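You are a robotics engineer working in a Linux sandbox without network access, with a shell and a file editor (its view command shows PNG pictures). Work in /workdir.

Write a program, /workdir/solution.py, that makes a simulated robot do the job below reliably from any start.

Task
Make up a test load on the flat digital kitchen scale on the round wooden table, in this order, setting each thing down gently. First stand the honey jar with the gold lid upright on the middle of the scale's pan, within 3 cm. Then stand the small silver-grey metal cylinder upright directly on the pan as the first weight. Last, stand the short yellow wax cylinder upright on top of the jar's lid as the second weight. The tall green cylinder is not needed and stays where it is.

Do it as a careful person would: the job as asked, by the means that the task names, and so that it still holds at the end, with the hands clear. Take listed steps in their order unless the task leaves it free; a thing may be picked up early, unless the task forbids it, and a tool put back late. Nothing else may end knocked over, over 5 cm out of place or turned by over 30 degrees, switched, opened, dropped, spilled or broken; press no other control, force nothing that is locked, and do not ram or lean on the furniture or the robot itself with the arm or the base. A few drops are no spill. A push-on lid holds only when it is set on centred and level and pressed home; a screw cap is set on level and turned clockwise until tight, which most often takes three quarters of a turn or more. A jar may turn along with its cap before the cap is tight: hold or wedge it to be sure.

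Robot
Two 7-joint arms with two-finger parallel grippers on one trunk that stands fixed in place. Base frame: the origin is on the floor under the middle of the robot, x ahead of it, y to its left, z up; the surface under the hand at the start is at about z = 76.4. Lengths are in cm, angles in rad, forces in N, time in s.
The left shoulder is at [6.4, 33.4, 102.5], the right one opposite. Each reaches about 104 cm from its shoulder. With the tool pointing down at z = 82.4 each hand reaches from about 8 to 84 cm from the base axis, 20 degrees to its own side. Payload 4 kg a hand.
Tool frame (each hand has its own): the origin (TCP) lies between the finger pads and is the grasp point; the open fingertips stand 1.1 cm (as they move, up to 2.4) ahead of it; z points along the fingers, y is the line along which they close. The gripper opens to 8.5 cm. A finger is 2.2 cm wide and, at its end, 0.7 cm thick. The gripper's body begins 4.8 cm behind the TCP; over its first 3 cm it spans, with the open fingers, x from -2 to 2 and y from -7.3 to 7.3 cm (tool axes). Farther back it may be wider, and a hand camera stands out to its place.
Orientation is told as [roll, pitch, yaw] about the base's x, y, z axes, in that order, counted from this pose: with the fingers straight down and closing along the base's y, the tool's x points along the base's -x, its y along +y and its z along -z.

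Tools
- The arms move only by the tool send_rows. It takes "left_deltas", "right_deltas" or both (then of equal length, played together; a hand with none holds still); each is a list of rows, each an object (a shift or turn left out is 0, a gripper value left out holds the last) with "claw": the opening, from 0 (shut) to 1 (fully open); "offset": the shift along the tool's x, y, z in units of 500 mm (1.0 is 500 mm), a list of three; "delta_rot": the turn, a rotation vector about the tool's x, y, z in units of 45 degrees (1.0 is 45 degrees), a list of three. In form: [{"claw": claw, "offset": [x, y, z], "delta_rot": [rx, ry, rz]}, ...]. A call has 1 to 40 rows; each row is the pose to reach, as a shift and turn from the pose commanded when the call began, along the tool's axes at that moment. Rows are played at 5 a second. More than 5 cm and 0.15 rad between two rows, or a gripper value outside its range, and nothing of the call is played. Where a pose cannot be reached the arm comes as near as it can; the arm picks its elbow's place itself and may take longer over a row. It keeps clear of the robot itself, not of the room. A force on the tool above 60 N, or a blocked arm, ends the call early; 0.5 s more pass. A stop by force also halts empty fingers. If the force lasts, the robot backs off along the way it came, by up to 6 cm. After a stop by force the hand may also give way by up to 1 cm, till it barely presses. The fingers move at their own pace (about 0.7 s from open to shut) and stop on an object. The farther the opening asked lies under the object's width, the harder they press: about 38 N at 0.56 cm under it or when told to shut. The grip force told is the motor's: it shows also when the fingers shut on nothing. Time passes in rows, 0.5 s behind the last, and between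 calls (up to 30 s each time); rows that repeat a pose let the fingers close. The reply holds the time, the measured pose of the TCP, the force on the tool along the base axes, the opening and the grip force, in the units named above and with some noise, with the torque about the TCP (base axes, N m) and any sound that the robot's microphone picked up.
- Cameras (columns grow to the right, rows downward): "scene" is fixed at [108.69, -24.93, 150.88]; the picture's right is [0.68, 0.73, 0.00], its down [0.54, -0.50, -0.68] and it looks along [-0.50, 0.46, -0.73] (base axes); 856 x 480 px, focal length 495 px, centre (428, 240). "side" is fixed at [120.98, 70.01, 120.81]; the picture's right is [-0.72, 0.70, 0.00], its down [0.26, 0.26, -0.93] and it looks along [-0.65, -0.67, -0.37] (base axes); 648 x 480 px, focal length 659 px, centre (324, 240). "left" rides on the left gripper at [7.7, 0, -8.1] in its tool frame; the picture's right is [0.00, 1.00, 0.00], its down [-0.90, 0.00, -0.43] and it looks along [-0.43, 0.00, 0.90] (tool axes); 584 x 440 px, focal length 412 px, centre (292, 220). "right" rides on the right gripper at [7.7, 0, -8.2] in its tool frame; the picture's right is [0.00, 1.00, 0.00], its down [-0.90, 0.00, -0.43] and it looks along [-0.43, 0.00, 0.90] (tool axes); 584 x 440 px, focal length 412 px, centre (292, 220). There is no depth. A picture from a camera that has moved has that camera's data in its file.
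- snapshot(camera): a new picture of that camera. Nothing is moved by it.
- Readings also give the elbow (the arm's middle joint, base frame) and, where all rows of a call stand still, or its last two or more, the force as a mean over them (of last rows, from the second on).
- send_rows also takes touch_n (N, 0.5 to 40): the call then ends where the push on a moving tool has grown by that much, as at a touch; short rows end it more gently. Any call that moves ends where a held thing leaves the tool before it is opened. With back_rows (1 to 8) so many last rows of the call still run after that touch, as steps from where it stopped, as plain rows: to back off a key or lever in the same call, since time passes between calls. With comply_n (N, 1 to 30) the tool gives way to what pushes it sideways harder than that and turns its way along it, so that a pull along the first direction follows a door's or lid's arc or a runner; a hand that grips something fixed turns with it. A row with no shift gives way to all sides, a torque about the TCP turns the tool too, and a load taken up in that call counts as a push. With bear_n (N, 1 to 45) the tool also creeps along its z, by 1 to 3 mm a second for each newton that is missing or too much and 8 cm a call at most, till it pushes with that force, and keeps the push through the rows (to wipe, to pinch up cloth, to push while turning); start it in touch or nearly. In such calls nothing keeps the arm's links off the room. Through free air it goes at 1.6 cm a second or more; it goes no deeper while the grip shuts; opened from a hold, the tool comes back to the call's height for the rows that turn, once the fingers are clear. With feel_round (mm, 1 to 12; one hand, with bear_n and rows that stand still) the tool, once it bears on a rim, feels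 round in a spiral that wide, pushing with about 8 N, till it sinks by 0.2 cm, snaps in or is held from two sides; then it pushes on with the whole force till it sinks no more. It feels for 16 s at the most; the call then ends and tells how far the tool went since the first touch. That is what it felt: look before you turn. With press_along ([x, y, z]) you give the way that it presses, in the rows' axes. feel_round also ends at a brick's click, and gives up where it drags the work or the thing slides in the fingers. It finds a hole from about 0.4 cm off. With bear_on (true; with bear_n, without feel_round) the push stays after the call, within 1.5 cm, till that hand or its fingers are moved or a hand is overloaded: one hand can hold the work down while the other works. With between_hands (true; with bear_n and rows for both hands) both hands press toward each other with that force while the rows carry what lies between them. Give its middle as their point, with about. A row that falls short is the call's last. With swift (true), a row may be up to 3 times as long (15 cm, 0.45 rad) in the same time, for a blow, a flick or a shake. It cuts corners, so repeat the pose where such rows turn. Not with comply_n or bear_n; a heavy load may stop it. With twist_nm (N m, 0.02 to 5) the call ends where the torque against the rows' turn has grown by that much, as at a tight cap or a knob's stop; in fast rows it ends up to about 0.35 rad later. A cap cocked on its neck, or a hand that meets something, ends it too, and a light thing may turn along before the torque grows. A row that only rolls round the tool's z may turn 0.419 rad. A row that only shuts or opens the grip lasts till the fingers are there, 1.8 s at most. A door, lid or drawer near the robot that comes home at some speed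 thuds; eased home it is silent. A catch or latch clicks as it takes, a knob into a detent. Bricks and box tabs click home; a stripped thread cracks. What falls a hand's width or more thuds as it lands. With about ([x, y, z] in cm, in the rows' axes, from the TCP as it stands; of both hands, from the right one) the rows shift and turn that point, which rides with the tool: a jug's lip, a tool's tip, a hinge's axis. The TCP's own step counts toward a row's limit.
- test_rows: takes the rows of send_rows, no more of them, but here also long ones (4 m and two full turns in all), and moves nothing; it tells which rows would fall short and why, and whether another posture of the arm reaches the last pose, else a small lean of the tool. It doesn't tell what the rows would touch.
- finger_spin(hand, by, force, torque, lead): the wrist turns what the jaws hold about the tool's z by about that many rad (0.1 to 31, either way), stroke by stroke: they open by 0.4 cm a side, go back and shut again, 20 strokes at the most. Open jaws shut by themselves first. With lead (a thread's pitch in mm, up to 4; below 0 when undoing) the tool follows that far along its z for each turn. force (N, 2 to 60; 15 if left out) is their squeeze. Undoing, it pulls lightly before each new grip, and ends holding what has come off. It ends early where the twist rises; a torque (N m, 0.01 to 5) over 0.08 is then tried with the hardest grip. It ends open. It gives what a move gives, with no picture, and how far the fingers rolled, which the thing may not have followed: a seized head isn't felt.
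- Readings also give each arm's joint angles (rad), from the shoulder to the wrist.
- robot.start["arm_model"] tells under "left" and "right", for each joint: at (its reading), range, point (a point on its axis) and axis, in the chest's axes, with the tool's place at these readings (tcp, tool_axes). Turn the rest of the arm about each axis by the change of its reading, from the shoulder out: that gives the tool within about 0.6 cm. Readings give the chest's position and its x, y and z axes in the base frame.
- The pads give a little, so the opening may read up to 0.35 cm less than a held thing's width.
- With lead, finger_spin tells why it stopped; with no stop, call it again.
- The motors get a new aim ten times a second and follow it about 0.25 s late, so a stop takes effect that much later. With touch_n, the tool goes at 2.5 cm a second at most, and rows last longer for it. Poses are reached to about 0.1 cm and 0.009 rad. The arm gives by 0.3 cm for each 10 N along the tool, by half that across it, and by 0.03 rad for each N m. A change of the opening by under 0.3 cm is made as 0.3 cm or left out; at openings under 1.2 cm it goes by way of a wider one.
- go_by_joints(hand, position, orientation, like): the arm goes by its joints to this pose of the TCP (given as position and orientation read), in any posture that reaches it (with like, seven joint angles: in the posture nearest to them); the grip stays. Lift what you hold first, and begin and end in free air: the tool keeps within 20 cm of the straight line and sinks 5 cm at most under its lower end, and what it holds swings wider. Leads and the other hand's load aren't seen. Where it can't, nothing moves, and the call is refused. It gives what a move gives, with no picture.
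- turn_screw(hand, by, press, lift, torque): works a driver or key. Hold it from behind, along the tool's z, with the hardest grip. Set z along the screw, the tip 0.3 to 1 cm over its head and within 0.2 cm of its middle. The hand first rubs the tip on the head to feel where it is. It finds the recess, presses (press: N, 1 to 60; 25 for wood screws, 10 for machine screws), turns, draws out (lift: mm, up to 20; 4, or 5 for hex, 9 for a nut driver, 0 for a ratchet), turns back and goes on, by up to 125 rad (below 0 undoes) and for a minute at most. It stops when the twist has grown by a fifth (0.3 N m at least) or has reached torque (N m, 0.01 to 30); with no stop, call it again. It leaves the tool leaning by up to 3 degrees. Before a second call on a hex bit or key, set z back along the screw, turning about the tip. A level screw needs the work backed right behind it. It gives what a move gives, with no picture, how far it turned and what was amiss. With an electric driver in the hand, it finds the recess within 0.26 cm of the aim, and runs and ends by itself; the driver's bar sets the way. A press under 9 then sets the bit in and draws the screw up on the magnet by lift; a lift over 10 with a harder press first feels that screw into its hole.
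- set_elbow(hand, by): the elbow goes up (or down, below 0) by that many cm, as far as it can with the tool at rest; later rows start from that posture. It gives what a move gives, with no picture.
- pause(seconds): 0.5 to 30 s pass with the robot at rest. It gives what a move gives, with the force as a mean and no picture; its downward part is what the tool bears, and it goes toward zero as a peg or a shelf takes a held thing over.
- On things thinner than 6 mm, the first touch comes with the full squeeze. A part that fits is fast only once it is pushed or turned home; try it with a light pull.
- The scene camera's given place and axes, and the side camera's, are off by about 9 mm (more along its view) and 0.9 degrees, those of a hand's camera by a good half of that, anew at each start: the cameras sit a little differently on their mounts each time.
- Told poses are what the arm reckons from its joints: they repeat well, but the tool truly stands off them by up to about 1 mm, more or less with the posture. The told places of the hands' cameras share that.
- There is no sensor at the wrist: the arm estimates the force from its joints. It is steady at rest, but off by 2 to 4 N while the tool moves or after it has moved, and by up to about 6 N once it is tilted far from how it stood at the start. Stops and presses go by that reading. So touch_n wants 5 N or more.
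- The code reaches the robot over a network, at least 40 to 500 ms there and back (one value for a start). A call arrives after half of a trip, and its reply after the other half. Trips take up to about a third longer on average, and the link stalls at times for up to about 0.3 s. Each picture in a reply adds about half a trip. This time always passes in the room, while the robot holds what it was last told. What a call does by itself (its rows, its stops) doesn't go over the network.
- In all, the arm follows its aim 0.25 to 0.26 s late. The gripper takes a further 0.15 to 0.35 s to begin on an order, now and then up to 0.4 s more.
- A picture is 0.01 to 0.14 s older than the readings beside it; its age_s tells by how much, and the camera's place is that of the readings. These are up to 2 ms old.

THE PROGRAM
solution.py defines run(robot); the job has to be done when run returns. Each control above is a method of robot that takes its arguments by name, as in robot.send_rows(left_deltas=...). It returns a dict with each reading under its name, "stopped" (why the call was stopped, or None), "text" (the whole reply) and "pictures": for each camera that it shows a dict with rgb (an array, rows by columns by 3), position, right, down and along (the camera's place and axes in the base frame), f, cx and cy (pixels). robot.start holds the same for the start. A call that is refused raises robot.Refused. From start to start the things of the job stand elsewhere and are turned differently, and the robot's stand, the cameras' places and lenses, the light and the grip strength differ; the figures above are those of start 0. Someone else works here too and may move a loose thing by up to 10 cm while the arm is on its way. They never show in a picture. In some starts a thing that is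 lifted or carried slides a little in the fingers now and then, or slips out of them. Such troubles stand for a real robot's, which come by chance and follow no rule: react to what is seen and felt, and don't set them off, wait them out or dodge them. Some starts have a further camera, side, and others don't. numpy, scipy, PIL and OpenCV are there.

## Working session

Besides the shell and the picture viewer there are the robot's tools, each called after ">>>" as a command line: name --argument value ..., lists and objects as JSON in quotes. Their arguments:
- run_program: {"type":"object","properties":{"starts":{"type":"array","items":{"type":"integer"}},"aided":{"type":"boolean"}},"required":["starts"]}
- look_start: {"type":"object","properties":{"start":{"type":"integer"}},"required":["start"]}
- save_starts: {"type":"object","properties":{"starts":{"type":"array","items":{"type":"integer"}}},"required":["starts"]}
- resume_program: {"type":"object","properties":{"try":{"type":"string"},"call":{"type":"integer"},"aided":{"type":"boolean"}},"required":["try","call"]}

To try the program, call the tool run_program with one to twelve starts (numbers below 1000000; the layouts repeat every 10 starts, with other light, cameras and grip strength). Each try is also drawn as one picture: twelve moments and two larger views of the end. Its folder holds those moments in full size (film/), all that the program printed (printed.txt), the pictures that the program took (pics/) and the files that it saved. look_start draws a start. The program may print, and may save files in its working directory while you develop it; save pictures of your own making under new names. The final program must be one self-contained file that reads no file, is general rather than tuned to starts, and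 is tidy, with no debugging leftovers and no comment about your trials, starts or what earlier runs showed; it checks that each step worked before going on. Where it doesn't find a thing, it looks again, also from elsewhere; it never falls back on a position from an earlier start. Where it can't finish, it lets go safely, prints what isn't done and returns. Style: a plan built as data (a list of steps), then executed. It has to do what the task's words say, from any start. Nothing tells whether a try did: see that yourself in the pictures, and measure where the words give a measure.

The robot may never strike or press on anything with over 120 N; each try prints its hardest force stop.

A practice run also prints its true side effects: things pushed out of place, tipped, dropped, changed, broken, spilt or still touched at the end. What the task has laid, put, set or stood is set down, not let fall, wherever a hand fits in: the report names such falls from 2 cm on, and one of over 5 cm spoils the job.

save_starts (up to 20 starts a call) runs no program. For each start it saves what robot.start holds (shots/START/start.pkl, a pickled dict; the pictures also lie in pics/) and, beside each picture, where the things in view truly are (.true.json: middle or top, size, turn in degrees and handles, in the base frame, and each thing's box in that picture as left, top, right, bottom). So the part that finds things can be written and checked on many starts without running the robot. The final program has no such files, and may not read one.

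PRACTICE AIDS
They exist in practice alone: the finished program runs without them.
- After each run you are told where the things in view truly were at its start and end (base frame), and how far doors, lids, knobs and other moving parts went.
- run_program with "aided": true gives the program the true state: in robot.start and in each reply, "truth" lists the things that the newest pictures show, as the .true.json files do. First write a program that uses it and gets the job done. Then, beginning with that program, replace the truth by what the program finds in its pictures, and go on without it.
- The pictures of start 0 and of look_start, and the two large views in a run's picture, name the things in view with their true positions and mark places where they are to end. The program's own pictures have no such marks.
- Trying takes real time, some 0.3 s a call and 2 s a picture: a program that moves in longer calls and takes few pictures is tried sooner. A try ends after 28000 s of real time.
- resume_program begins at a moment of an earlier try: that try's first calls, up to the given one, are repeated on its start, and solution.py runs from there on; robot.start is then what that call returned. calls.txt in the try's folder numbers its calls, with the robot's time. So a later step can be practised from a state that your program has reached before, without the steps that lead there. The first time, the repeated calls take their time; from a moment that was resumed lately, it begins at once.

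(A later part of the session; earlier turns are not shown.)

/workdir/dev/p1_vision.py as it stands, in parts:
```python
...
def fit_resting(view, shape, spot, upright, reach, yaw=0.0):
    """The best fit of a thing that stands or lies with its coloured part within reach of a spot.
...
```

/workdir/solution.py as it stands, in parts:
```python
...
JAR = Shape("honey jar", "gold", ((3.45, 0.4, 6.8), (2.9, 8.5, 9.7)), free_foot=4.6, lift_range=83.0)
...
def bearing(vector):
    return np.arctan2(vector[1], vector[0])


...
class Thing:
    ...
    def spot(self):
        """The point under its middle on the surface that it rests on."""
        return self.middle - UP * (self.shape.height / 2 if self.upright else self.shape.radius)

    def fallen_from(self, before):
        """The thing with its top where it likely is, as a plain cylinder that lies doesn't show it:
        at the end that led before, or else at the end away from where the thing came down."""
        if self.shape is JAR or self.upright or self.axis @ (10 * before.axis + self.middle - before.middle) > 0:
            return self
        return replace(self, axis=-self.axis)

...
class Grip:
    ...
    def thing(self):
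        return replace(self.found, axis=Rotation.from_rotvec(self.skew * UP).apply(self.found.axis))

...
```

```bash
cd /workdir; cat dev/p1_vision.py
```

```text
# ---------------------------------------------------------------- pictures

class View:
    """A hand camera's picture, with its place corrected for how the camera sits on its mount."""

    def __init__(self, picture, mount):
        axes = np.array([picture["right"], picture["down"], picture["along"]], float)
        self.position = np.array(picture["position"], float) + mount[:3] @ axes
        self.axes = Rotation.from_rotvec([0, 0, -mount[3]]).as_matrix() @ axes
        self.focal = picture["f"]
        self.centre = np.array([picture["cx"], picture["cy"]]) - 0.5
        red, green, blue = np.moveaxis(np.log(np.asarray(picture["rgb"], np.float32) + 12), -1, 0)
        self.tones = np.dstack([(red + green + blue) / 3, red - green, green - blue])
        self.smooth = cv2.GaussianBlur(self.tones, (0, 0), 1.4)
        self.clear = np.zeros(red.shape, np.float32)
        self.clear[3:-3, 3:-3] = 1
        self._gradients = {}

    def project(self, points):
        local = (points - self.position) @ self.axes.T
        return self.centre + self.focal * local[..., :2] / np.maximum(local[..., 2:], 0.5)

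    def pixels_per_cm(self, point):
        return self.focal / max((point - self.position) @ self.axes[2], 4.0)

    def hull(self, points):
        return cv2.convexHull(np.round(self.project(points)).astype(np.int32))

    def without(self, bodies):
        """The view less the parts that convex bodies, each given by its points, cover."""
        view = copy(self)
        view.clear = self.clear.copy()
        for hull in map(self.hull, bodies):
            cv2.fillConvexPoly(view.clear, hull, 0)
            cv2.polylines(view.clear, [hull], True, 0, 7)
        return view

    def within(self, body):
        """The part of the view that a convex body covers."""
        view = self.without([body])
        view.clear = self.clear - view.clear
        return view

    def shows(self, points):
        """The share of the points that are in the clear part of the picture."""
        return self.sample(self.clear, points[None]).mean()

    def sample(self, image, points):
        return self._at(image, self.project(points))

    def edges(self, points, steps, blur, aside=0.0):
        """For short outline pieces: the edge strength along each, its length, and whether it shows."""
        if blur not in self._gradients:
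            smooth = cv2.GaussianBlur(self.tones, (0, 0), blur)
            self._gradients[blur] = [cv2.Sobel(smooth, -1, dx, 1 - dx, scale=blur / 8) for dx in (1, 0)]
        pixels = self.project(points)
        tangent = self.project(points + 0.01 * steps) - pixels
        length = 100 * np.linalg.norm(tangent, axis=-1)
        tangent = unit(tangent).astype(np.float32)
        pixels = pixels + aside * tangent[..., ::-1] * [1, -1]
        gx, gy = (self._at(gradient, pixels) for gradient in self._gradients[blur])
        tx, ty = tangent[..., :1], tangent[..., 1:]
        strength = np.linalg.norm(gx * ty - gy * tx, axis=-1) - np.linalg.norm(gx * tx + gy * ty, axis=-1)
        return strength, length, self._at(self.clear, pixels)

    @staticmethod
    def _at(image, pixels):
        return cv2.remap(image, pixels.astype(np.float32), None, cv2.INTER_LINEAR)

    def colour(self, name):
        """How much each pixel is of the named colour, from 0 to 1."""
        light, red, green = np.moveaxis(self.smooth, -1, 0)
        yellow = np.minimum(green - np.abs(red) - 0.08, red + 0.15) / 0.15
        glare = np.minimum(light - 5.3, green - np.maximum(red, 0) - 0.02) / 0.06
        margin = {"yellow": yellow,
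                  "gold": np.maximum(yellow, glare),
                  "green": (np.minimum(-red, green) - 0.08) / 0.1,
                  "grey": (0.3 - np.hypot(red, green)) / 0.15}[name]
        return np.clip(margin, 0, 1) * self.clear


def edge_score(view, outline, blur, lining=None):
    """For each of a batch of outlines, how much of it runs along edges; hidden parts count a little.
    With a lining (a colour map), edges count fully only where that colour lies just inside them."""
    strength, length, shows = view.edges(*outline, blur)
    merit = np.sign(strength) * np.log1p(np.abs(strength) / 0.012)
    if lining is not None:
        merit *= 0.3 + 0.7 * view.sample(lining, 0.9 * outline[0] + 0.1 * outline[0].mean(1, keepdims=True))
    return (length * (shows * merit + (1 - shows) * 0.4)).sum(1) / (length.sum(1) + 1e-6)


def edge_support(view, outline):
    """For one outline: the share of its visible part that lies on an edge, and the share that shows."""
    slack = np.clip(round(0.07 * view.pixels_per_cm(outline[0][0].mean(0))), 1, 4)
    strength, length, shows = view.edges(*outline, 1.2 * slack)
    best = np.max([strength] + [view.edges(*outline, 1.2 * slack, side * slack)[0] for side in (-1, 1)], 0)
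    beside = np.mean([view.edges(*outline, 1.2 * slack, side * slack)[0] for side in (-4, 4)], 0)
    seen = length * shows
    on_edge = np.clip((best - np.maximum(beside, 0) - 0.004) / 0.008, 0, 1)
    return (seen * on_edge).sum() / (seen.sum() + 1e-6), seen.sum() / (length.sum() + 1e-6)


def fit(view, outline_of, guesses, spread, blur, lining=None):
    """The parameters whose outline fits the edges best, by a search that narrows round the best guess."""
    best = guesses[np.argmax(edge_score(view, outline_of(guesses), blur, lining))]
    random = np.random.default_rng(0)
    for turn in range(10):
        trials = best + random.normal(size=(25 * len(best), len(best))) * spread * 0.68 ** turn
        trials[0] = best
        scores = edge_score(view, outline_of(trials), max(1.2, blur / 2 ** (turn // 3)), lining)
        best = trials[np.argsort(scores)[-3:]].mean(0)
    return best


def polyline(corners, spacing):
    """Middles and steps of short pieces along a line through the corners."""
    parts = [np.linspace(a, b, max(1, round(np.linalg.norm(np.subtract(b, a)) / spacing)), endpoint=False)
             for a, b in zip(corners, corners[1:])]
    points = np.vstack(parts + [corners[-1]])
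    return (points[1:] + points[:-1]) / 2, np.diff(points, axis=0)


def joined(outlines):
    return [np.concatenate(part, -2) for part in zip(*outlines)]


def arc(centre, radius, start, stop, count):
    return list(np.array([*centre, 0]) + radius * heading(np.linspace(start, stop, count)))


# ---------------------------------------------------------------- the camera's mount

def fit_mount(view, position, rotation, opening):
    """The camera's shift and roll on its mount, from the light strips on the sides of the finger pads
    with the tool at a position and rotation, and how much of the strips' outlines lies on edges."""
    side, tip, inner, outer = 1.26, fingertip(opening) - 0.6, opening / 2 + 0.08, opening / 2 + 0.57
    strip = [(inner, tip - 3.37), (inner, tip), (outer, tip), (outer, tip - 3.37), (inner, tip - 3.37)]
    points, steps = joined([polyline([(side, sign * y, z) for y, z in strip], 0.16) for sign in (1, -1)])
    smooth = cv2.GaussianBlur(view.tones[..., 0], (0, 0), 2)

    def seen_with(mounts, tool_points):
        local = (position + tool_points @ rotation.T - view.position) @ view.axes.T - mounts[:, None, :3]
        return view.position + local @ Rotation.from_rotvec(mounts[:, 3:] * UP).as_matrix() @ view.axes

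    def outline_of(mounts):
        moved = seen_with(mounts, points)
        return moved, seen_with(mounts, points + steps) - moved

    def lightness(mounts, y):
        line = np.array([(side, sign * y, tip - z) for sign in (1, -1) for z in np.linspace(1.3, 3.2, 6)])
        return view.sample(smooth, seen_with(mounts, line))

    shifts = np.arange(-1.2, 1.21, 0.08)
    guesses = grid(shifts, shifts, 1.6 * shifts, [0.0])
    beside = np.maximum(lightness(guesses, inner - 0.15), lightness(guesses, outer + 0.15))
    contrast = np.minimum(lightness(guesses, (inner + outer) / 2) - beside, 0.3).reshape(-1, 2, 6).mean(2).min(1)
    mount = fit(view, outline_of, guesses[np.argsort(contrast)[-300:]], np.array([0.06, 0.06, 0.06, 0.01]), 2.4)
    return mount, edge_support(view, outline_of(mount[None]))[0]


# ---------------------------------------------------------------- the table and the scale

def find_table(view):
    """The middle of the round table top, or None."""
    angles = np.arange(160) * np.pi / 80

    def outline_of(middles):
        points = np.c_[middles, np.full(len(middles), TABLE_Z)][:, None] + TABLE_RADIUS * heading(angles)
        return points, heading(angles + np.pi / 2) * TABLE_RADIUS * angles[1]

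    middle = fit(view, outline_of, grid(np.arange(50.0, 115.0), np.arange(-45.0, 46.0)), np.array([0.7, 0.7]), 4.8)
    support, shown = edge_support(view, outline_of(middle[None]))
    return np.array([*middle, TABLE_Z]) if support > 0.8 and shown > 0.1 else None


def scale_outline(poses, parts=("rim", "controls")):
    """The scale's rim and the edges of its display and button, for a batch of (x, y, yaw)."""
    x, y = Scale.LENGTH / 2 - Scale.CORNER, Scale.WIDTH / 2 - Scale.CORNER
    rim = [point for k, centre in enumerate([(x, y), (-x, y), (-x, -y), (x, -y)])
           for point in arc(centre, Scale.CORNER, k * np.pi / 2, (k + 1) * np.pi / 2, 4)]
    signs = np.array([(1, 1), (-1, 1), (-1, -1), (1, -1), (1, 1)])
    window = [(*corner, 0) for corner in Scale.DISPLAY + signs * Scale.DISPLAY_SIZE / 2]
    button = arc(Scale.BUTTON, Scale.BUTTON_RADIUS, 0, 2 * np.pi, 13)
    lines = {"rim": [(rim + rim[:1], 1.0)], "controls": [(window, 0.6), (button, 1.0)]}
    points, steps = joined([polyline(*line) for part in parts for line in lines[part]])
    turns = Rotation.from_rotvec(-poses[:, 2:] * UP).as_matrix()
    return points @ turns + np.c_[poses[:, :2], np.full(len(poses), PAN_Z)][:, None], steps @ turns


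def fit_scale(view, guess, least_shown):
    """The best fit of the scale near a guess (x, y, yaw), with a quality from 0 to 1."""
    blur = round(0.2 * view.pixels_per_cm(np.array([*guess[:2], PAN_Z])), 1)
    guesses = guess + grid(*np.outer([0.4, 0.4, 0.03], np.arange(-2, 3)))
    pose = fit(view, scale_outline, guesses, np.array([0.25, 0.25, 0.02]), blur)
    support, shown = edge_support(view, scale_outline(pose[None]))
    return Scale(np.array([*pose[:2], PAN_Z]), wrap(pose[2]), support * min(1.0, shown / least_shown))


def find_scale(view):
    """The scale anywhere in a view, or None; its display has to show, as it tells the way round."""
    places = grid(*[np.arange(-40, 41, 1.0) + centre for centre in view.position[:2]], [PAN_Z])
    places = at_height(places[view.sample(view.clear, places[None])[0] > 0], 0)
    blur = round(0.45 * view.pixels_per_cm(at_height(view.position, PAN_Z)), 1)
    leads = []
    for yaw in np.radians(np.arange(0, 180, 6)):
        points, steps = scale_outline(np.array([[0, 0, yaw]]), ["rim"])
        scores = edge_score(view, (points[:, ::2] + places[:, None], steps[:, ::2]), blur)
        leads.append((scores.max(), *places[scores.argmax(), :2], yaw))
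    found = []
    for (_, x, y, yaw), half_turn in product(sorted(leads)[-3:], (0, np.pi)):
        scale = fit_scale(view, np.array([x, y, yaw + half_turn]), 0.7)
        controls, shown = edge_support(view, scale_outline(scale.pose[None], ["controls"]))
        found.append(replace(scale, quality=scale.quality * (0.5 + 0.5 * controls * min(1.0, shown / 0.6))))
    return max((scale for scale in found if scale.quality > 0.65), key=lambda scale: scale.quality, default=None)


# ---------------------------------------------------------------- round things

def round_outline(view, shape, middles, axes, whole=True):
    """The visible rims and flanks of a round thing for a batch of poses, or its top face alone."""
    angles = (np.arange(28) - 13.5) * np.pi / 14
    to_camera = view.position - middles
    level = (to_camera * axes).sum(1, keepdims=True)
    facing = unit(to_camera - level * axes)
    across = np.cross(axes, facing)
    away = np.maximum((to_camera * facing).sum(1, keepdims=True), 1e-6)
    ring = np.cos(angles)[:, None] * facing[:, None] + np.sin(angles)[:, None] * across[:, None]
    ring_steps = np.cross(axes[:, None], ring) * np.pi / 14

    def rim(radius, height, shows):
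        return (middles + height * axes)[:, None] + radius * ring, radius * ring_steps * shows[..., None]

    top = shape.height / 2
    if not whole:
        return rim(shape.sections[-1][0], top, level > top)
    pieces = []
    for radius, low, high in shape.sections:
        low, high = low - top, high - top
        limb = np.minimum(radius / away, 1.0)
        near_side = np.cos(angles) > limb
        pieces.append(rim(radius, low, near_side | (level < low)))
        if high == top:
            pieces.append(rim(radius, high, near_side | (level > high)))
        for side in (1, -1):
            flank = middles + radius * (limb * facing + side * np.sqrt(1 - limb ** 2) * across)
            points = flank[:, None] + np.linspace(low, high, 17)[1::2, None] * axes[:, None]
            pieces.append((points, np.repeat((axes * (limb < 1) * (high - low) / 8)[:, None], 8, 1)))
    return joined(pieces)


def judged(view, thing, whole):
    """The thing with a quality from 0 to 1: how well its outline and colour match the view."""
    support, shown = edge_support(view, round_outline(view, thing.shape, thing.middle[None], thing.axis[None], whole))
    inside = cv2.fillConvexPoly(np.zeros_like(view.clear), view.hull(thing.coloured_surface()), 1)
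    colour = (view.colour(thing.shape.colour) * inside).sum() / ((view.clear * inside).sum() + 1)
    return replace(thing, quality=support * min(1.0, shown / 0.55) * min(1.0, 0.25 + 1.5 * colour))


def fit_resting(view, shape, spot, upright, reach, yaw=0.0):
    """The best fit of a thing that stands or lies with its coloured part within reach of a spot.
    For one that lies, all directions are tried, from the given one on."""
    def pose_of(params):
        middles = np.c_[params[:, :2], np.full(len(params), spot[2])]
        if upright:
            return middles + UP * shape.height / 2, np.tile(UP, (len(params), 1))
        axes = heading(params[:, 2])
        return middles + UP * shape.radius - axes * shape.sections[-1][1] / 2, axes

    whole = shape is not JAR or not upright     # the glass under the lid has no dependable edges
    step = min(shape.radius / 5, 0.4)
    offsets = np.arange(-round(reach / step), round(reach / step) + 1) * step
    ranges = [spot[0] + offsets, spot[1] + offsets]
    if not upright:
        ranges.append(yaw + np.radians(np.arange(0, 360 if shape is JAR else 180, 12)))
    blur = 0.6 * np.clip(round(step * view.pixels_per_cm(spot + UP * shape.radius)), 2, 16)
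    best = fit(view, lambda params: round_outline(view, shape, *pose_of(params), whole), grid(*ranges),
               np.array([step / 2, step / 2, 0.1])[:len(ranges)], blur, None if whole else view.colour(shape.colour))
    middles, axes = pose_of(best[None])
    return judged(view, Thing(shape, middles[0], axes[0]), whole)


def fit_on_lid(view, shape, spot):
    """The best fit of a matte cylinder that stands on the jar's lid near a spot. The lid's rings
    would mislead an outline, so it is told by its top: the one plain disc of its size there.
    That is never quite sure, as glare can make the bare lid look plain."""
    offsets, across = np.arange(-2.4, 2.41, 0.1), np.linspace(-1, 1, 17)
    tops, disc = spot + grid(offsets, offsets, [shape.height]), grid(across, across, [0.0])
    disc = 0.85 * shape.radius * disc[np.linalg.norm(disc, axis=1) <= 1]
    tones, shows, colour = (view.sample(image, tops[:, None] + disc)
                            for image in (view.smooth, view.clear, view.colour(shape.colour)))
    tones, slopes = tones * shows[..., None], (disc + UP) * shows[..., None]
    flaws = ((tones - slopes @ (np.linalg.pinv(slopes) @ tones)) ** 2).sum(2)
    seen = shows.sum(1) + 1e-6
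    roughness = np.sqrt(flaws.sum(1) / seen) + 0.2 * (1 - colour.sum(1) / seen) + 0.2 * (1 - shows.mean(1)) ** 3
    roughness /= np.clip(view.pixels_per_cm(tops[0]) / 20, 1.0, 2.5)     # its shading shows from close by
    best = roughness.argmin()
    return Thing(shape, tops[best] - UP * shape.height / 2, UP, np.interp(roughness[best], [0.025, 0.05], [0.85, 0]))


def refit(view, thing):
    """The best fit of a thing near where it is believed to be."""
    shape = thing.shape
    if thing.spot[2] > PAN_Z + JAR.height / 2:
        return fit_on_lid(view, shape, thing.spot)
    spot = thing.spot + at_height(thing.axis, 0) * shape.sections[-1][1] / 2
    return fit_resting(view, shape, spot, thing.upright, 1.0, bearing(thing.axis)).fallen_from(thing)


def colour_spots(view, shape, height):
    """Places at a height where the picture has a patch of the thing's colour and size, best first."""
    cell, size = 0.25, 401
    offsets = (np.arange(size) - size // 2) * cell
    places = (at_height(view.position, height) + grid(offsets, offsets, [0.0])).reshape(size, size, 3)
    radius = shape.sections[-1][0] / cell
    clear, colour = (view.sample(image, places) for image in (view.clear, view.colour(shape.colour)))

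    def mean(image, width):
        return cv2.GaussianBlur(image * clear, (0, 0), width) / (cv2.GaussianBlur(clear, (0, 0), width) + 1e-3)

    strength = mean(colour, 0.6 * radius) * clear
    if shape.colour == "grey":
        light, red, green = np.moveaxis(view.sample(view.tones, places), -1, 0)
        duller, lighter = (mean(x, 0.5 * radius) - mean(x, 1.5 * radius) for x in (-red - green, light))
        strength = strength * (np.maximum(duller, 0) + 0.4 * np.abs(lighter)) * 5
    peaks = (strength == cv2.dilate(strength, np.ones((2 * round(radius) + 1,) * 2))) & (strength > 0.06)
    return places[peaks][np.argsort(-strength[peaks])]


def resting_matches(view, region, shape, level):
    """Fits of a thing, standing and lying on a level, at the likeliest spots in a region of the view."""
    for upright in (True, False):
        rise = (shape.sections[-1][1] + 2 * shape.height) / 3 if upright else shape.radius
        for spot in colour_spots(region, shape, level + rise)[:6 if shape.colour == "grey" else 3]:
            yield fit_resting(view, shape, at_height(spot, level), upright, min(shape.radius, 2.0))


class Scene:
    """What is believed to be where."""

    def __init__(self):
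        self.table = None
        self.scale = None
        self.things = {}
        self.missing = dict.fromkeys((Scale, *SHAPES))      # what is to be searched for, and how it was last

    def bodies(self, but=None):
        return [thing for shape, thing in self.things.items() if shape is not but] + [self.scale]

    def on_scale(self):
        return [shape for shape, thing in self.things.items() if thing.spot[2] > TABLE_Z + 1]

    def forget(self, thing):
        self.things.pop(thing.shape, None)
        self.missing[thing.shape] = thing

    def expect_unchanged(self):
        if self.missing:
            raise Trouble(f"the {next(iter(self.missing)).name} is not where it was")

    def in_front_of(self, thing, view):
        """The surfaces of the other things that may hide a thing."""
        return [other.surface() for other in self.things.values()
                if np.linalg.norm(other.top - view.position) < np.linalg.norm(thing.top - view.position)]

    def review(self, view, wanted=None):
        """Refit all that shows in a view, forget what is plainly gone, and return the shapes seen.
        The wanted one has to be seen unless it is out of the picture."""
        seen = set()
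        for shape, thing in list(self.things.items()):
            part = view.without(self.in_front_of(thing, view))
            shown = part.shows(thing.coloured_surface())
            if shown > (0.25 if shape is wanted else 0.55):
                match = refit(part, thing)
                if match.quality > (0.5 if shape is wanted else 0.7):
                    self.things[shape] = match
                    seen.add(shape)
                elif shape is wanted or (match.quality < 0.35 and shown > 0.85):
                    self.forget(thing)
        return seen

    def review_scale(self, view):
        """Refit the scale if enough of it shows, and forget it if it is plainly gone."""
        view = view.without([thing.surface() for thing in self.things.values()])
        shown = edge_support(view, scale_outline(self.scale.pose[None]))[1]
        if shown > 0.3:
            match = fit_scale(view, self.scale.pose, 0.3)
            if match.quality < 0.55:
                self.missing[Scale] = self.scale
            elif shown > 0.5:
                self.scale = match

    def search(self, view, shape, least_quality):
        """The best match for a thing on the table, on the scale or on the jar's lid, or None."""
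        hidden = [thing.surface() for thing in self.things.values()]
        controls = edge_support(view.without(hidden), scale_outline(self.scale.pose[None], ["controls"]))
        if shape.colour == "grey" and (controls[0] > 0.6 or controls[1] < 0.9):
            hidden.append(self.scale.controls())
        part = view.without(hidden)
        table = part.within(self.table + UP * 3 + TABLE_RADIUS * heading(np.arange(60) * np.pi / 30))
        regions = {TABLE_Z: table.without([self.scale.surface()]) if shape.colour == "grey" else part,
                   PAN_Z: part.within(self.scale.surface(inset=0.7))}
        found = [thing for level, region in regions.items() for thing in resting_matches(part, region, shape, level)
                 if (self.scale.distance(at_height(thing.middle, PAN_Z)) < 0.01) == (level == PAN_Z)
                 and level_distance(thing.middle, self.table) < TABLE_RADIUS - 1.5
                 and part.shows(thing.surface()) > 0.7]
        jar = self.things.get(JAR)
        if shape is WAX and jar and jar.upright and view.shows(jar.surface()) > 0.9:
            found.append(fit_on_lid(view, shape, jar.top))
        return max((thing for thing in found if thing.quality > least_quality),
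                   key=lambda thing: thing.quality + 0.05 * thing.upright, default=None)
```

```bash
cd /workdir; ls runs/020_start80; grep -n -B12 -A8 "refused" runs/020_start80/printed.txt | cut -c1-260; grep -n -i "refus" runs/020_start80/calls.txt | cut -c1-400; cat dev/dev_wrap.py; cat dev/s_drop.py
```

```text
calls.txt
film
film.png
log.pkl
out.txt
pics
printed.txt
solution.py


# ---- dev-only logging wrapper
_run = run
def run(robot):
    import sys, pickle, time
    out = open('out.txt', 'w', buffering=1); sys.stdout = out
    np.set_printoptions(suppress=True)
    log = []; state = {'r': robot.start, 'known': {}, 'n': 0}
    N = {'honey jar': 'jar', 'solder ingot': 'metal', 'cake of wax': 'wax', 'bar of polishing compound': 'green', 'kitchen scale pan': 'pan'}
    def who():
        f = sys._getframe(2); names = []
        while f and len(names) < 6:
            n = f.f_code.co_name
            if n not in ('send', 'move', 'picture', '<lambda>', '<genexpr>', 'advance', 'run', 'perform', 'transfer', 'move_load'): names.append(n)
            if n == 'advance': break
            f = f.f_back
        return '<'.join(names[:3])
    def truth(r):
        ch = []
        for t in r.get('truth', []):
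            k = N.get(t['name'])
            if not k: continue
            c = t.get('centre', t.get('top')); old = state['known'].get(k)
            if old is None or np.abs(np.subtract(c, old.get('centre', old.get('top')))).max() > 0.15 or t.get('tilt') != old.get('tilt'):
                ch.append(f"{k}={c} t{t.get('tilt')}")
            state['known'][k] = t
        return ' '.join(ch)
    class Proxy:
        start = robot.start; Refused = robot.Refused
        def send_rows(s, **kw):
            r = state['r'] = robot.send_rows(**kw); h = 'left' if 'left_deltas' in kw else 'right'; state['n'] += 1
            print(f"  #{state['n']} {r['time_s']:6.1f} {who():32s} {h[0]} n={len(kw[h+'_deltas'])} p={r[h+'_position']} F={r[h+'_wrist_force']} w={r[h+'_grip_width']} q={np.round(r[h+'_joint angles'],1).tolist()} {r['stopped'] or ''}")
            return r
        def pause(s, **kw):
            r = state['r'] = robot.pause(**kw); state['n'] += 1; print(f"  #{state['n']} pause {kw}"); return r
        def go_by_joints(s, **kw):
            r = state['r'] = robot.go_by_joints(**kw); state['n'] += 1; h = kw['hand']
            print(f"  #{state['n']} {r['time_s']:6.1f} BYJOINTS {h[0]} p={r[h+'_position']} q={np.round(r[h+'_joint angles'],1).tolist()} {r['stopped'] or ''}"); return r
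        def snapshot(s, camera):
            r = robot.snapshot(camera=camera); state['n'] += 1; w = who()
            print(f"  #{state['n']} PIC{len(log)} {w} {camera} {truth(r)}")
            log.append(dict(tag=w, cam=camera, pic=r['pictures'][camera], known=dict(state['known']), r={k: v for k, v in state['r'].items() if k not in ('pictures', 'text', 'truth', 'arm_model')}))
            return r
    def spy(name):
        f = globals()[name]
        def g(*a, **k):
            t0 = time.time(); x = f(*a, **k); dt = time.time() - t0
            if name == 'refit': print(f"      refit {x.shape.name} {x.middle.round(2)} ax={x.axis.round(2)} q={x.quality:.2f}")
            elif name == 'fit_mount': print(f"      mount {x[0].round(3)} q={x[1]:.2f}")
            elif name == 'best_transfer': print(f"      plan {dt:.1f}s", x and (x[0].arm.side, x[0].pose.numbers.round(2), x[1], x[2].numbers.round(2)))
            elif name == 'find_table': print('      table', x)
            elif name == 'find_scale': print('      scale', x and (x.pan.round(2), round(x.yaw, 3), round(x.quality, 2)))
            return x
        globals()[name] = g
    for name in ('refit', 'fit_mount', 'best_transfer', 'find_table', 'find_scale'): spy(name)
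    _search, _rs = Scene.search, Scene.review_scale
    def search(s, v, sh, *a):
        x = _search(s, v, sh, *a); print('      search', sh.name, x and (x.middle.round(2), x.axis.round(2), round(x.quality, 2))); return x
    def rs(s, v):
        a = s.scale; x = _rs(s, v)
        if s.scale is not a: print('      rescale', s.scale and (s.scale.pan.round(2), round(s.scale.quality, 2)))
        return x
    Scene.search, Scene.review_scale = search, rs
    try: globals().get('scenario', _run)(Proxy())
    except BaseException:
        import traceback; traceback.print_exc(file=out); raise
    finally: pickle.dump(log, open('log.pkl', 'wb'))

def scenario(robot):
    rng = np.random.default_rng(int(robot.start['pictures']['scene']['rgb'].sum()) % 100000)
    todo = {JAR, METAL, WAX}; _carry = Job.carry
    def carry(self, end):
        g = self.load; shape = g.thing.shape
        if shape not in todo: return _carry(self, end)
        todo.discard(shape)
        lifted, *way = carrying_way(g, g.arm.pose, end, self.scene)
        fine = [Pose.of(a.numbers + s * (b.numbers - a.numbers)) for a, b in zip([lifted] + way, way) for s in (0, .33, .67)]
        sc = self.scene.scale
        d = [box_distance(np.abs((g.thing_at(p).middle - sc.middle) @ sc.axes.T)[:2] - [11, 8.5]) for p in fine]
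        limit = rng.uniform(-.3, .9) * shape.radius if shape is not WAX else rng.uniform(-5, 1)
        k = next((i for i, x in enumerate(d) if x < limit), len(fine) - 1)
        self.move_load(lifted); self.move_load(*fine[:k + 1])
        g.arm.grip(opening_for(g.width)); g.arm.wait(1); g.arm.grip(0.0); g.arm.rows = [g.arm.pose]
        raise Trouble(f'SCENARIO dropped {shape.name} at {d[k]:.1f}')
    Job.carry = carry
    _run(robot)
```

```bash
cd /workdir; grep -n -B14 -A10 "refused" runs/020_start80/out.txt | cut -c1-300; grep -n "Trouble\|Step" runs/020_start80/out.txt | cut -c1-300
```

```text
278-  #183  419.6 travel<park<take                 l n=15 p=[44.92, 48.05, 111.91] F=[0.8, -1.6, -0.6] w=8.52 q=[-0.8, 0.1, -0.5, 1.5, 0.0, 1.3, 0.0] 
279-  #184  428.1 travel<pick_up                   r n=39 p=[52.44, 17.94, 98.38] F=[1.4, -1.6, -2.1] w=5.8 q=[1.1, 1.1, 0.3, 0.3, 0.4, 1.7, 1.6] 
280-  #185  432.3 pick_up                          r n=4 p=[52.64, 17.9, 89.19] F=[-1.3, -0.5, 0.9] w=5.8 q=[1.2, 1.2, 0.3, 0.6, 0.4, 1.5, 1.4] 
281-  #186 PIC53 look<pick_up right 
282-      refit wax cylinder [57.56 14.25 80.1 ] ax=[-0.8  0.6  0. ] q=0.84
283-  #187  435.2 pick_up                          r n=2 p=[54.85, 16.26, 84.79] F=[-0.1, -1.6, 0.4] w=5.8 q=[1.1, 1.2, 0.3, 0.7, 0.3, 1.4, 1.4] 
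284-  #188 PIC54 look<pick_up right 
285-      refit wax cylinder [58.07 13.89 80.1 ] ax=[-0.82  0.57  0.  ] q=0.95
286-  #189  438.1 pick_up                          r n=2 p=[57.47, 14.32, 81.08] F=[0.4, -1.4, 1.8] w=5.8 q=[1.1, 1.2, 0.3, 0.8, 0.3, 1.2, 1.4] 
287-  #190 PIC55 look<pick_up right 
288-      refit wax cylinder [58.19 13.75 80.1 ] ax=[-0.81  0.58  0.  ] q=0.95
289-  #191  440.6 grip<pick_up                     r n=1 p=[57.45, 14.35, 81.09] F=[0.3, -0.9, 1.8] w=3.76 q=[1.1, 1.2, 0.3, 0.8, 0.3, 1.2, 1.4] 
290-  #192  444.9 carry<carry                      r n=18 p=[57.45, 14.39, 92.76] F=[1.1, -0.6, -3.1] w=3.76 q=[1.1, 1.1, 0.3, 0.6, 0.4, 1.4, 1.5] 
291-  #193  447.1 carry<carry                      r n=24 p=[57.65, 14.25, 93.1] F=[1.4, -1.8, 1.7] w=3.76 q=[0.9, 1.3, 0.4, 0.0, 0.1, 1.9, 1.5] 
292:Trouble: a move of the right arm was refused: row 1 steps farther than a row can; nothing moved
293-  #194 pause {'seconds': 2.0}
294-  #195  450.8 carry<carry<unload               r n=2 p=[57.65, 14.25, 92.82] F=[1.3, -0.9, -0.2] w=3.76 q=[1.0, 1.3, 0.4, 0.1, 0.1, 1.8, 1.5] 
295-  #196  458.2 carry<carry<unload               r n=34 p=[57.38, 14.35, 84.67] F=[-0.1, -1.1, -0.7] w=3.76 q=[1.1, 1.2, 0.4, 0.7, 0.3, 1.3, 1.5] 
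296-  #197  464.3 sink<set_down<unload             r n=33 p=[57.4, 14.45, 81.1] F=[1.0, -1.6, 1.4] w=3.76 q=[1.1, 1.2, 0.4, 0.8, 0.3, 1.2, 1.5] stopped in row 27 (right hand): the force on the tool changed by as much as was asked; the commanded pose now lies on the row's line, as far along as the to
297-  #198  465.5 grip<set_down<unload             r n=1 p=[57.4, 14.41, 81.06] F=[1.7, -1.7, 0.7] w=5.85 q=[1.1, 1.2, 0.4, 0.8, 0.3, 1.2, 1.5] 
298-  #199  467.5 set_down<unload                  r n=7 p=[53.59, 17.06, 87.72] F=[0.9, -2.3, 0.2] w=5.85 q=[1.2, 1.1, 0.4, 0.7, 0.3, 1.4, 1.5] 
299-Step: stand the wax cylinder on the jar's lid
300-      plan 0.4s ('right', array([57.64, 14.19, 81.09,  2.53, -0.44]), 0, array([65.91, 13.99, 90.66,  0.67,  1.13]))
301-  #200  469.3 travel<pick_up                   r n=4 p=[53.65, 16.94, 98.32] F=[1.6, -0.6, -0.9] w=5.85 q=[1.1, 1.1, 0.4, 0.4, 0.3, 1.6, 1.6] 
302-  #201  470.5 travel<pick_up                   r n=2 p=[54.26, 16.71, 98.48] F=[0.4, -0.9, -0.5] w=5.85 q=[1.0, 1.1, 0.3, 0.4, 0.2, 1.7, 1.7] 
27:Step: stand the honey jar on the middle of the pan
46:Trouble: SCENARIO dropped honey jar at 0.2
100:Step: stand the honey jar on the middle of the pan
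114:Trouble: the honey jar has shifted
115:Step: stand the honey jar on the middle of the pan
122:Trouble: the left arm fell short
123:Step: stand the honey jar on the middle of the pan
132:Trouble: the left arm fell short
133:Step: stand the honey jar on the middle of the pan
164:Step: stand the metal cylinder on the pan
174:Trouble: the metal cylinder is not where it was
182:Step: stand the metal cylinder on the pan
200:Trouble: SCENARIO dropped metal cylinder at -0.4
210:Step: stand the metal cylinder on the pan
245:Step: stand the wax cylinder on the jar's lid
265:Trouble: SCENARIO dropped wax cylinder at -4.8
276:Step: stand the wax cylinder on the jar's lid
292:Trouble: a move of the right arm was refused: row 1 steps farther than a row can; nothing moved
299:Step: stand the wax cylinder on the jar's lid
```

```bash
cd /workdir; sed -n 186,200p runs/020_start80/calls.txt | cut -c1-400; sed -n 265,292p runs/020_start80/out.txt | cut -c1-220 | head -16;  sed -n 299,330p runs/020_start80/out.txt | cut -c1-220
```

```text
186 432.4 s snapshot
187 435.2 s send_rows
188 435.3 s snapshot
189 438.1 s send_rows
190 438.2 s snapshot
191 440.6 s send_rows
192 444.9 s send_rows
193 447.1 s send_rows
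194 449.8 s pause
195 450.8 s send_rows
196 458.2 s send_rows
197 464.3 s send_rows
198 465.5 s send_rows
199 467.5 s send_rows
200 469.3 s send_rows
Trouble: SCENARIO dropped wax cylinder at -4.8
  #175 pause {'seconds': 2.0}
  #176  402.9 grip<unload                      r n=1 p=[62.33, 11.08, 94.88] F=[-1.1, -2.3, 1.5] w=5.8 q=[1.1, 0.7, 0.5, 1.5, -0.2, 0.4, -0.2] 
  #177  403.9 travel<look_at<find              r n=2 p=[62.27, 11.07, 98.33] F=[-1.5, -1.1, 1.1] w=5.8 q=[1.1, 0.7, 0.5, 1.4, -0.2, 0.5, -0.2] 
  #178  405.7 travel<look_at<find              r n=6 p=[59.63, 9.03, 107.75] F=[-2.5, -1.0, 0.1] w=8.52 q=[0.8, 0.6, 0.3, 1.0, -0.2, 1.1, 0.1] 
  #179 PIC51 look<look_at<find right wax=[57.8, 14.1, 80.1] t90
      search wax cylinder (array([58.02, 14.23, 80.1 ]), array([-0.8,  0.6,  0. ]), np.float64(0.98))
  #180  411.5 travel<park<take                 r n=23 p=[45.06, -48.1, 111.65] F=[-0.1, -0.6, 0.7] w=8.52 q=[0.4, 0.1, 0.9, 1.6, -0.1, 1.3, 0.2] 
  #181  415.2 travel<look_at<find              l n=15 p=[52.44, 16.33, 98.22] F=[1.9, -1.4, 0.2] w=8.52 q=[-0.1, 0.2, -0.6, 2.0, 0.5, 0.3, -0.4] 
  #182 PIC52 look<look_at<find left 
      search wax cylinder (array([57.75, 14.07, 80.1 ]), array([-0.8,  0.6,  0. ]), np.float64(0.98))
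Step: stand the wax cylinder on the jar's lid
      plan 0.3s ('right', array([57.14, 14.52, 81.06,  2.5 , -0.61]), 0, array([65.74, 14.77, 90.91, -0.17,  0.96]))
  #183  419.6 travel<park<take                 l n=15 p=[44.92, 48.05, 111.91] F=[0.8, -1.6, -0.6] w=8.52 q=[-0.8, 0.1, -0.5, 1.5, 0.0, 1.3, 0.0] 
  #184  428.1 travel<pick_up                   r n=39 p=[52.44, 17.94, 98.38] F=[1.4, -1.6, -2.1] w=5.8 q=[1.1, 1.1, 0.3, 0.3, 0.4, 1.7, 1.6] 
  #185  432.3 pick_up                          r n=4 p=[52.64, 17.9, 89.19] F=[-1.3, -0.5, 0.9] w=5.8 q=[1.2, 1.2, 0.3, 0.6, 0.4, 1.5, 1.4] 
Step: stand the wax cylinder on the jar's lid
      plan 0.4s ('right', array([57.64, 14.19, 81.09,  2.53, -0.44]), 0, array([65.91, 13.99, 90.66,  0.67,  1.13]))
  #200  469.3 travel<pick_up                   r n=4 p=[53.65, 16.94, 98.32] F=[1.6, -0.6, -0.9] w=5.85 q=[1.1, 1.1, 0.4, 0.4, 0.3, 1.6, 1.6] 
  #201  470.5 travel<pick_up                   r n=2 p=[54.26, 16.71, 98.48] F=[0.4, -0.9, -0.5] w=5.85 q=[1.0, 1.1, 0.3, 0.4, 0.2, 1.7, 1.7] 
  #202  474.5 pick_up                          r n=3 p=[54.13, 16.58, 90.1] F=[-0.5, -1.6, 1.0] w=5.85 q=[1.1, 1.1, 0.3, 0.6, 0.2, 1.4, 1.6] 
  #203 PIC56 look<pick_up right 
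      refit metal cylinder [62.33 10.63 80.2 ] ax=[0. 0. 1.] q=1.00
      refit wax cylinder [57.69 14.08 80.1 ] ax=[-0.82  0.57  0.  ] q=0.92
  #204  477.4 pick_up                          r n=2 p=[55.65, 15.44, 85.1] F=[-0.8, -3.2, 0.7] w=5.85 q=[1.1, 1.1, 0.3, 0.7, 0.2, 1.3, 1.6] 
  #205 PIC57 look<pick_up right 
      refit wax cylinder [57.71 14.08 80.1 ] ax=[-0.83  0.56  0.  ] q=0.95
  #206  480.0 pick_up                          r n=2 p=[57.34, 14.38, 81.13] F=[-0.5, 0.9, 1.3] w=5.85 q=[1.0, 1.2, 0.3, 0.8, 0.2, 1.2, 1.6] 
  #207 PIC58 look<pick_up right 
      refit wax cylinder [58.01 13.86 80.1 ] ax=[-0.83  0.56  0.  ] q=0.86
  #208  481.7 grip<pick_up                     r n=1 p=[57.26, 14.34, 81.18] F=[0.0, -0.7, 2.0] w=3.72 q=[1.0, 1.2, 0.3, 0.8, 0.2, 1.2, 1.6] 
  #209  485.8 carry<carry                      r n=17 p=[57.36, 14.31, 92.46] F=[-0.8, -2.1, -1.0] w=3.72 q=[1.0, 1.1, 0.3, 0.6, 0.2, 1.5, 1.7] 
  #210  495.4 carry<carry                      r n=38 p=[61.97, 10.88, 94.31] F=[-2.7, -2.1, 1.0] w=3.72 q=[1.4, 1.4, 1.6, 1.9, -2.5, 1.2, 1.5] 
  #211 PIC59 look<look_past_load right wax=[62.9, 11.5, 93.6] t6
      refit green cylinder [83.48 28.29 80.4 ] ax=[0. 0. 1.] q=1.00
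  #212  497.1                                  r n=4 p=[65.91, 13.99, 94.4] F=[-4.5, -1.6, 0.4] w=3.72 q=[1.4, 1.4, 1.5, 1.8, -2.5, 1.1, 1.4] 
  #213 PIC60 look<look_past_load right wax=[66.8, 14.7, 93.7] t6
      refit green cylinder [83.32 28.2  80.4 ] ax=[0. 0. 1.] q=1.00
  #214  502.9 sink<set_down                    r n=33 p=[65.95, 13.99, 91.22] F=[-5.2, -2.0, 4.4] w=3.72 q=[1.4, 1.4, 1.5, 1.8, -2.6, 1.1, 1.4] stopped in row 25 (right hand): the force on the tool changed by as much as 
  #215  503.9 set_down                         r n=2 p=[65.93, 13.98, 91.81] F=[-4.3, -2.9, -0.3] w=3.72 q=[1.4, 1.4, 1.5, 1.8, -2.6, 1.1, 1.4] 
  #216  506.1 sink<set_down                    r n=16 p=[65.94, 13.98, 91.19] F=[-3.2, -0.3, 2.8] w=3.72 q=[1.4, 1.4, 1.5, 1.8, -2.6, 1.1, 1.4] stopped in row 8 (right hand): the force on the tool changed by as much as w
  #217  507.3 grip<set_down                    r n=1 p=[65.95, 13.98, 91.19] F=[-2.1, -1.9, 2.5] w=5.8 q=[1.4, 1.4, 1.5, 1.8, -2.6, 1.1, 1.4] 
  #218  508.9 set_down                         r n=5 p=[60.18, 9.49, 94.55] F=[-1.7, -1.4, 0.6] w=5.8 q=[1.5, 1.3, 1.6, 2.0, -2.5, 1.2, 1.5] 
  #219  509.9 travel<park<take                 r n=2 p=[60.24, 9.5, 98.42] F=[-4.8, -1.3, 0.5] w=5.8 q=[1.5, 1.3, 1.6, 2.0, -2.4, 1.2, 1.5] 
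  #220  515.6 travel<park<take                 r n=25 p=[44.91, -48.04, 112.0] F=[-1.0, -0.8, 0.3] w=8.52 q=[0.7, 0.6, 1.9, 1.6, -0.7, 1.6, 0.8] 
  #221  519.2 travel<look_at<inspect           l n=15 p=[60.51, 16.56, 104.75] F=[-0.9, -0.3, -0.6] w=8.52 q=[-0.2, 0.3, -0.7, 1.7, 0.4, 0.6, -0.4] 
  #222 PIC61 look<look_at<inspect left wax=[66.6, 14.5, 90.4] t0
      refit green cylinder [82.93 27.73 80.4 ] ax=[0. 0. 1.] q=1.00
```

```bash
cd /workdir; sed -n 100,163p runs/020_start80/out.txt | cut -c1-220
```

```text
Step: stand the honey jar on the middle of the pan
      plan 0.2s ('left', array([65.72, 32.38, 80.83,  1.6 , -0.61]), 0, array([65.77, 14.96, 83.17, -0.29,  0.96]))
  #65  140.0 travel<pick_up                   l n=23 p=[65.67, 38.12, 98.45] F=[-0.3, -1.1, -0.7] w=8.52 q=[-0.3, 0.9, 0.2, 0.9, -0.7, 1.7, -1.1] 
  #66  144.4 pick_up                          l n=4 p=[65.47, 38.09, 88.99] F=[0.2, -0.8, 1.2] w=8.52 q=[-0.3, 1.0, 0.2, 1.0, -0.7, 1.5, -1.0] 
  #67 PIC23 look<pick_up left 
      refit metal cylinder [75.93 -6.76 78.4 ] ax=[0. 0. 1.] q=0.89
      refit honey jar [65.79 31.96 79.85] ax=[-0.01  1.    0.  ] q=0.96
  #68  147.6 pick_up                          l n=2 p=[65.82, 34.66, 84.48] F=[-1.5, 0.0, 0.4] w=8.52 q=[-0.3, 1.0, 0.1, 1.1, -0.7, 1.4, -1.0] 
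  #69 PIC24 look<pick_up left 
      refit metal cylinder [75.93 -7.06 78.4 ] ax=[0. 0. 1.] q=0.86
      refit honey jar [65.82 31.99 79.85] ax=[-0.04  1.    0.  ] q=0.78
  #70  150.3 pick_up                          l n=2 p=[65.77, 32.09, 80.9] F=[0.0, 0.0, 0.2] w=8.52 q=[-0.2, 1.0, 0.1, 1.2, -0.7, 1.2, -1.0] 
  #71 PIC25 look<pick_up left 
      refit honey jar [65.33 40.51 79.85] ax=[ 0.06 -1.    0.  ] q=0.79
Trouble: the honey jar has shifted
Step: stand the honey jar on the middle of the pan
      plan 0.2s ('left', array([65.34, 40.39, 80.83, -1.51, -0.61]), 0, array([65.77, 14.96, 83.17, -0.29,  0.96]))
  #72  152.5 travel<pick_up                   l n=6 p=[65.73, 32.14, 98.44] F=[-0.3, -0.9, -2.0] w=8.52 q=[-0.2, 0.8, 0.2, 1.0, -0.7, 1.5, -1.2] 
  #73  155.3 travel<pick_up                   l n=34 p=[65.75, 32.55, 98.32] F=[-0.5, -1.0, 0.5] w=8.52 q=[-0.3, 1.2, -0.2, 0.3, -0.3, 2.0, -1.1] 
  #74  156.9 pick_up                          l n=29 p=[65.45, 32.53, 98.07] F=[0.5, -1.4, -0.1] w=8.52 q=[-0.3, 1.2, -0.6, 0.3, 0.0, 2.1, -1.1] 
  #75 pause {'seconds': 0.5}
  #76 pause {'seconds': 1.5}
Trouble: the left arm fell short
Step: stand the honey jar on the middle of the pan
      plan 0.3s ('left', array([65.38, 39.71, 81.12,  1.63,  0.79]), 0, array([66.23, 13.51, 83.85, -1.97, -0.79]))
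  #77  164.4 travel<pick_up                   l n=17 p=[65.8, 32.65, 98.5] F=[-0.5, -1.1, 0.8] w=8.52 q=[0.3, 1.0, -0.0, 0.8, 0.7, 1.7, -2.0] 
  #78  169.1 pick_up                          l n=4 p=[65.82, 32.62, 88.07] F=[-0.6, -0.4, 2.4] w=8.52 q=[0.3, 1.1, -0.0, 0.9, 0.7, 1.5, -2.2] 
  #79 PIC26 look<pick_up left 
      refit honey jar [65.67 32.14 79.85] ax=[-0.04  1.    0.  ] q=0.90
  #80  172.2 pick_up                          l n=34 p=[65.77, 33.13, 87.55] F=[-1.0, -0.9, 0.3] w=8.52 q=[0.3, 1.4, 0.3, 0.2, 0.3, 2.0, -2.1] 
  #81 pause {'seconds': 0.5}
  #82 pause {'seconds': 1.5}
Trouble: the left arm fell short
Step: stand the honey jar on the middle of the pan
      plan 0.2s ('left', array([65.64, 32.94, 81.12, -1.53,  0.79]), 0, array([66.23, 13.51, 83.85, -1.97, -0.79]))
  #83  177.0 travel<pick_up                   l n=4 p=[65.64, 33.18, 89.44] F=[-0.2, 0.0, -0.2] w=8.52 q=[0.3, 1.4, 0.7, 0.2, 0.0, 2.1, -2.1] 
  #84  185.4 travel<pick_up                   l n=39 p=[65.31, 40.04, 98.37] F=[0.2, -1.2, -0.9] w=8.52 q=[-0.4, 1.0, 0.3, 0.8, 2.3, -1.8, -1.1] 
  #85  186.7 unwind<travel<pick_up            l n=3 p=[65.37, 40.01, 106.4] F=[0.6, -1.3, -1.3] w=8.52 q=[-0.4, 0.9, 0.3, 0.6, 2.2, -1.9, -1.2] 
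  #86  201.2 BYJOINTS l p=[65.32, 40.0, 106.39] q=[-0.7, 1.1, -1.2, 0.6, 0.2, 1.8, 1.5] 
  #87  202.4 travel<pick_up                   l n=3 p=[65.37, 40.03, 98.43] F=[-0.8, -1.6, 0.1] w=8.52 q=[-0.8, 1.2, -1.1, 0.8, 0.2, 1.6, 1.6] 
  #88  207.1 pick_up                          l n=4 p=[65.43, 40.0, 88.17] F=[-0.4, 0.2, 0.8] w=8.52 q=[-0.8, 1.3, -1.1, 0.9, 0.2, 1.4, 1.7] 
  #89 PIC27 look<pick_up left 
      refit honey jar [65.83 32.29 79.85] ax=[-0.01  1.    0.  ] q=0.87
  #90  210.1 pick_up                          l n=2 p=[65.79, 36.23, 84.28] F=[-0.5, -0.3, 0.7] w=8.52 q=[-0.8, 1.3, -1.1, 1.0, 0.3, 1.3, 1.7] 
  #91 PIC28 look<pick_up left 
      refit honey jar [65.81 32.36 79.85] ax=[0. 1. 0.] q=0.98
  #92  212.9 pick_up                          l n=2 p=[65.76, 33.21, 81.2] F=[0.0, -0.6, 0.5] w=8.52 q=[-0.7, 1.4, -1.1, 1.0, 0.3, 1.2, 1.7] 
  #93 PIC29 look<pick_up left 
  #94  215.0 grip<pick_up                     l n=1 p=[65.76, 33.21, 81.18] F=[0.2, -0.6, 0.6] w=6.89 q=[-0.7, 1.4, -1.1, 1.0, 0.3, 1.2, 1.7] 
  #95  217.2 carry<carry                      l n=7 p=[65.8, 33.24, 85.6] F=[0.6, -2.8, -5.0] w=6.89 q=[-0.7, 1.3, -1.1, 1.0, 0.3, 1.3, 1.6] 
  #96  223.6 carry<carry                      l n=29 p=[68.16, 18.13, 88.31] F=[0.4, -0.5, -5.1] w=6.89 q=[0.4, 1.1, -0.4, 1.0, 1.1, 1.5, 1.0] 
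  #97 PIC30 look<look_past_load left jar=[68.7, 19.4, 87.2] t0
  #98  225.2                                  l n=4 p=[66.17, 13.46, 88.38] F=[0.1, -1.2, -4.3] w=6.89 q=[0.5, 1.1, -0.4, 0.9, 1.1, 1.6, 1.0] 
  #99 PIC31 look<look_past_load left jar=[66.7, 14.7, 87.2] t1
  #100  232.3 sink<set_down                    l n=39 p=[66.21, 13.53, 84.17] F=[-0.1, -0.7, -1.7] w=6.89 q=[0.5, 1.2, -0.4, 1.0, 1.1, 1.5, 0.9] stopped in row 32 (left hand): the force on the tool changed by as much as 
  #101  233.5 grip<set_down                    l n=1 p=[66.22, 13.53, 84.2] F=[-0.7, -0.8, 0.6] w=8.52 q=[0.5, 1.2, -0.4, 1.0, 1.1, 1.5, 0.9] 
  #102  235.5 set_down                         l n=7 p=[64.02, 8.25, 89.8] F=[-0.9, -0.5, 0.1] w=8.52 q=[0.6, 1.1, -0.4, 0.8, 1.1, 1.7, 1.0] 
  #103  236.7 travel<look_at<inspect           l n=3 p=[63.88, 8.25, 98.46] F=[-0.1, -1.0, -1.3] w=8.52 q=[0.6, 1.0, -0.4, 0.7, 1.0, 1.8, 1.1] 
  #104  242.1 travel<look_at<inspect           l n=24 p=[60.48, 16.51, 104.7] F=[1.3, -1.1, 0.0] w=8.52 q=[-0.2, 0.3, -0.6, 1.7, 0.4, 0.6, -0.3] 
  #105 PIC32 look<look_at<inspect left jar=[66.7, 14.8, 83.0] t0
      refit metal cylinder [75.47 -5.92 78.4 ] ax=[0. 0. 1.] q=1.00
      refit green cylinder [82.93 27.73 80.4 ] ax=[0. 0. 1.] q=1.00
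      refit honey jar [66.7  14.63 83.05] ax=[0. 0. 1.] q=0.96
      rescale (array([66.74, 14.71, 78.2 ]), np.float64(1.0))
```

```bash
cd /workdir/dev; cat edit.py; cat build.sh; python3 - <<'EOF'
import re
p='p1_vision.py'; s=open(p).read()
old='''def fit_resting(view, shape, spot, upright, reach, yaw=0.0):
    """The best fit of a thing that stands or lies with its coloured part within reach of a spot.
    For one that lies, all directions are tried, from the given one on."""'''
new='''def fit_resting(view, shape, spot, upright, reach, yaws):
    """The best fit of a thing with its coloured part within reach of a spot:
    standing, or lying in about one of the given directions."""'''
assert old in s; s=s.replace(old,new)
old='''    ranges = [spot[0] + offsets, spot[1] + offsets]
    if not upright:
        ranges.append(yaw + np.radians(np.arange(0, 360 if shape is JAR else 180, 12)))
'''
new='''    ranges = [spot[0] + offsets, spot[1] + offsets] + ([] if upright else [yaws])
'''
assert old in s; s=s.replace(old,new)
old='''    return fit_resting(view, shape, spot, thing.upright, 1.0, bearing(thing.axis)).fallen_from(thing)
'''
new='''    yaws = bearing(thing.axis) + np.radians(np.arange(-84, 85, 12))
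    return fit_resting(view, shape, spot, thing.upright, 1.0, yaws).fallen_from(thing)
'''
assert old in s; s=s.replace(old,new)
old='''    for upright in (True, False):
        rise ='''
new='''    yaws = np.radians(np.arange(0, 360 if shape is JAR else 180, 12))
    for upright in (True, False):
        rise ='''
assert old in s; s=s.replace(old,new)
old='''upright, min(shape.radius, 2.0))
'''
new='''upright, min(shape.radius, 2.0), yaws)
'''
assert old in s; s=s.replace(old,new)
open(p,'w').write(s)
EOF
grep -n "fit_resting" p*.py | grep -v p1_old; ./build.sh; cd ..; wc -l solution.py; awk 'length>120' solution.py; python3 -m pyflakes solution.py 2>&1 | head; python3 -c "import solution"
```

```text
A, P, J, H, V = (f'/workdir/dev/{n}.py' for n in ('p2_arm', 'p3_plan', 'p4_job', 'p0_head', 'p1_vision'))
def sub(path, old, new):
    s = open(path).read()
    assert s.count(old) == 1, (path, s.count(old), old)
    open(path, 'w').write(s.replace(old, new))
def between(path, a, b):
    s = open(path).read(); i = s.index(a)
    return s[i:s.index(b, i)]
#!/bin/bash
# build.sh [dev [scenario.py]]
cd /workdir/dev
cat p0_head.py p1_vision.py p2_arm.py p3_plan.py p4_job.py > ../solution.py
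[ "$1" = dev ] && cat dev_wrap.py $2 >> ../solution.py
python3 -m py_compile ../solution.py && wc -l ../solution.py
p1_vision.py:260:def fit_resting(view, shape, spot, upright, reach, yaws):
p1_vision.py:306:    return fit_resting(view, shape, spot, thing.upright, 1.0, yaws).fallen_from(thing)
p1_vision.py:335:            yield fit_resting(view, shape, at_height(spot, level), upright, min(shape.radius, 2.0), yaws)
1331 ../solution.py
1331 solution.py
python3.13: No module named pyflakes
```

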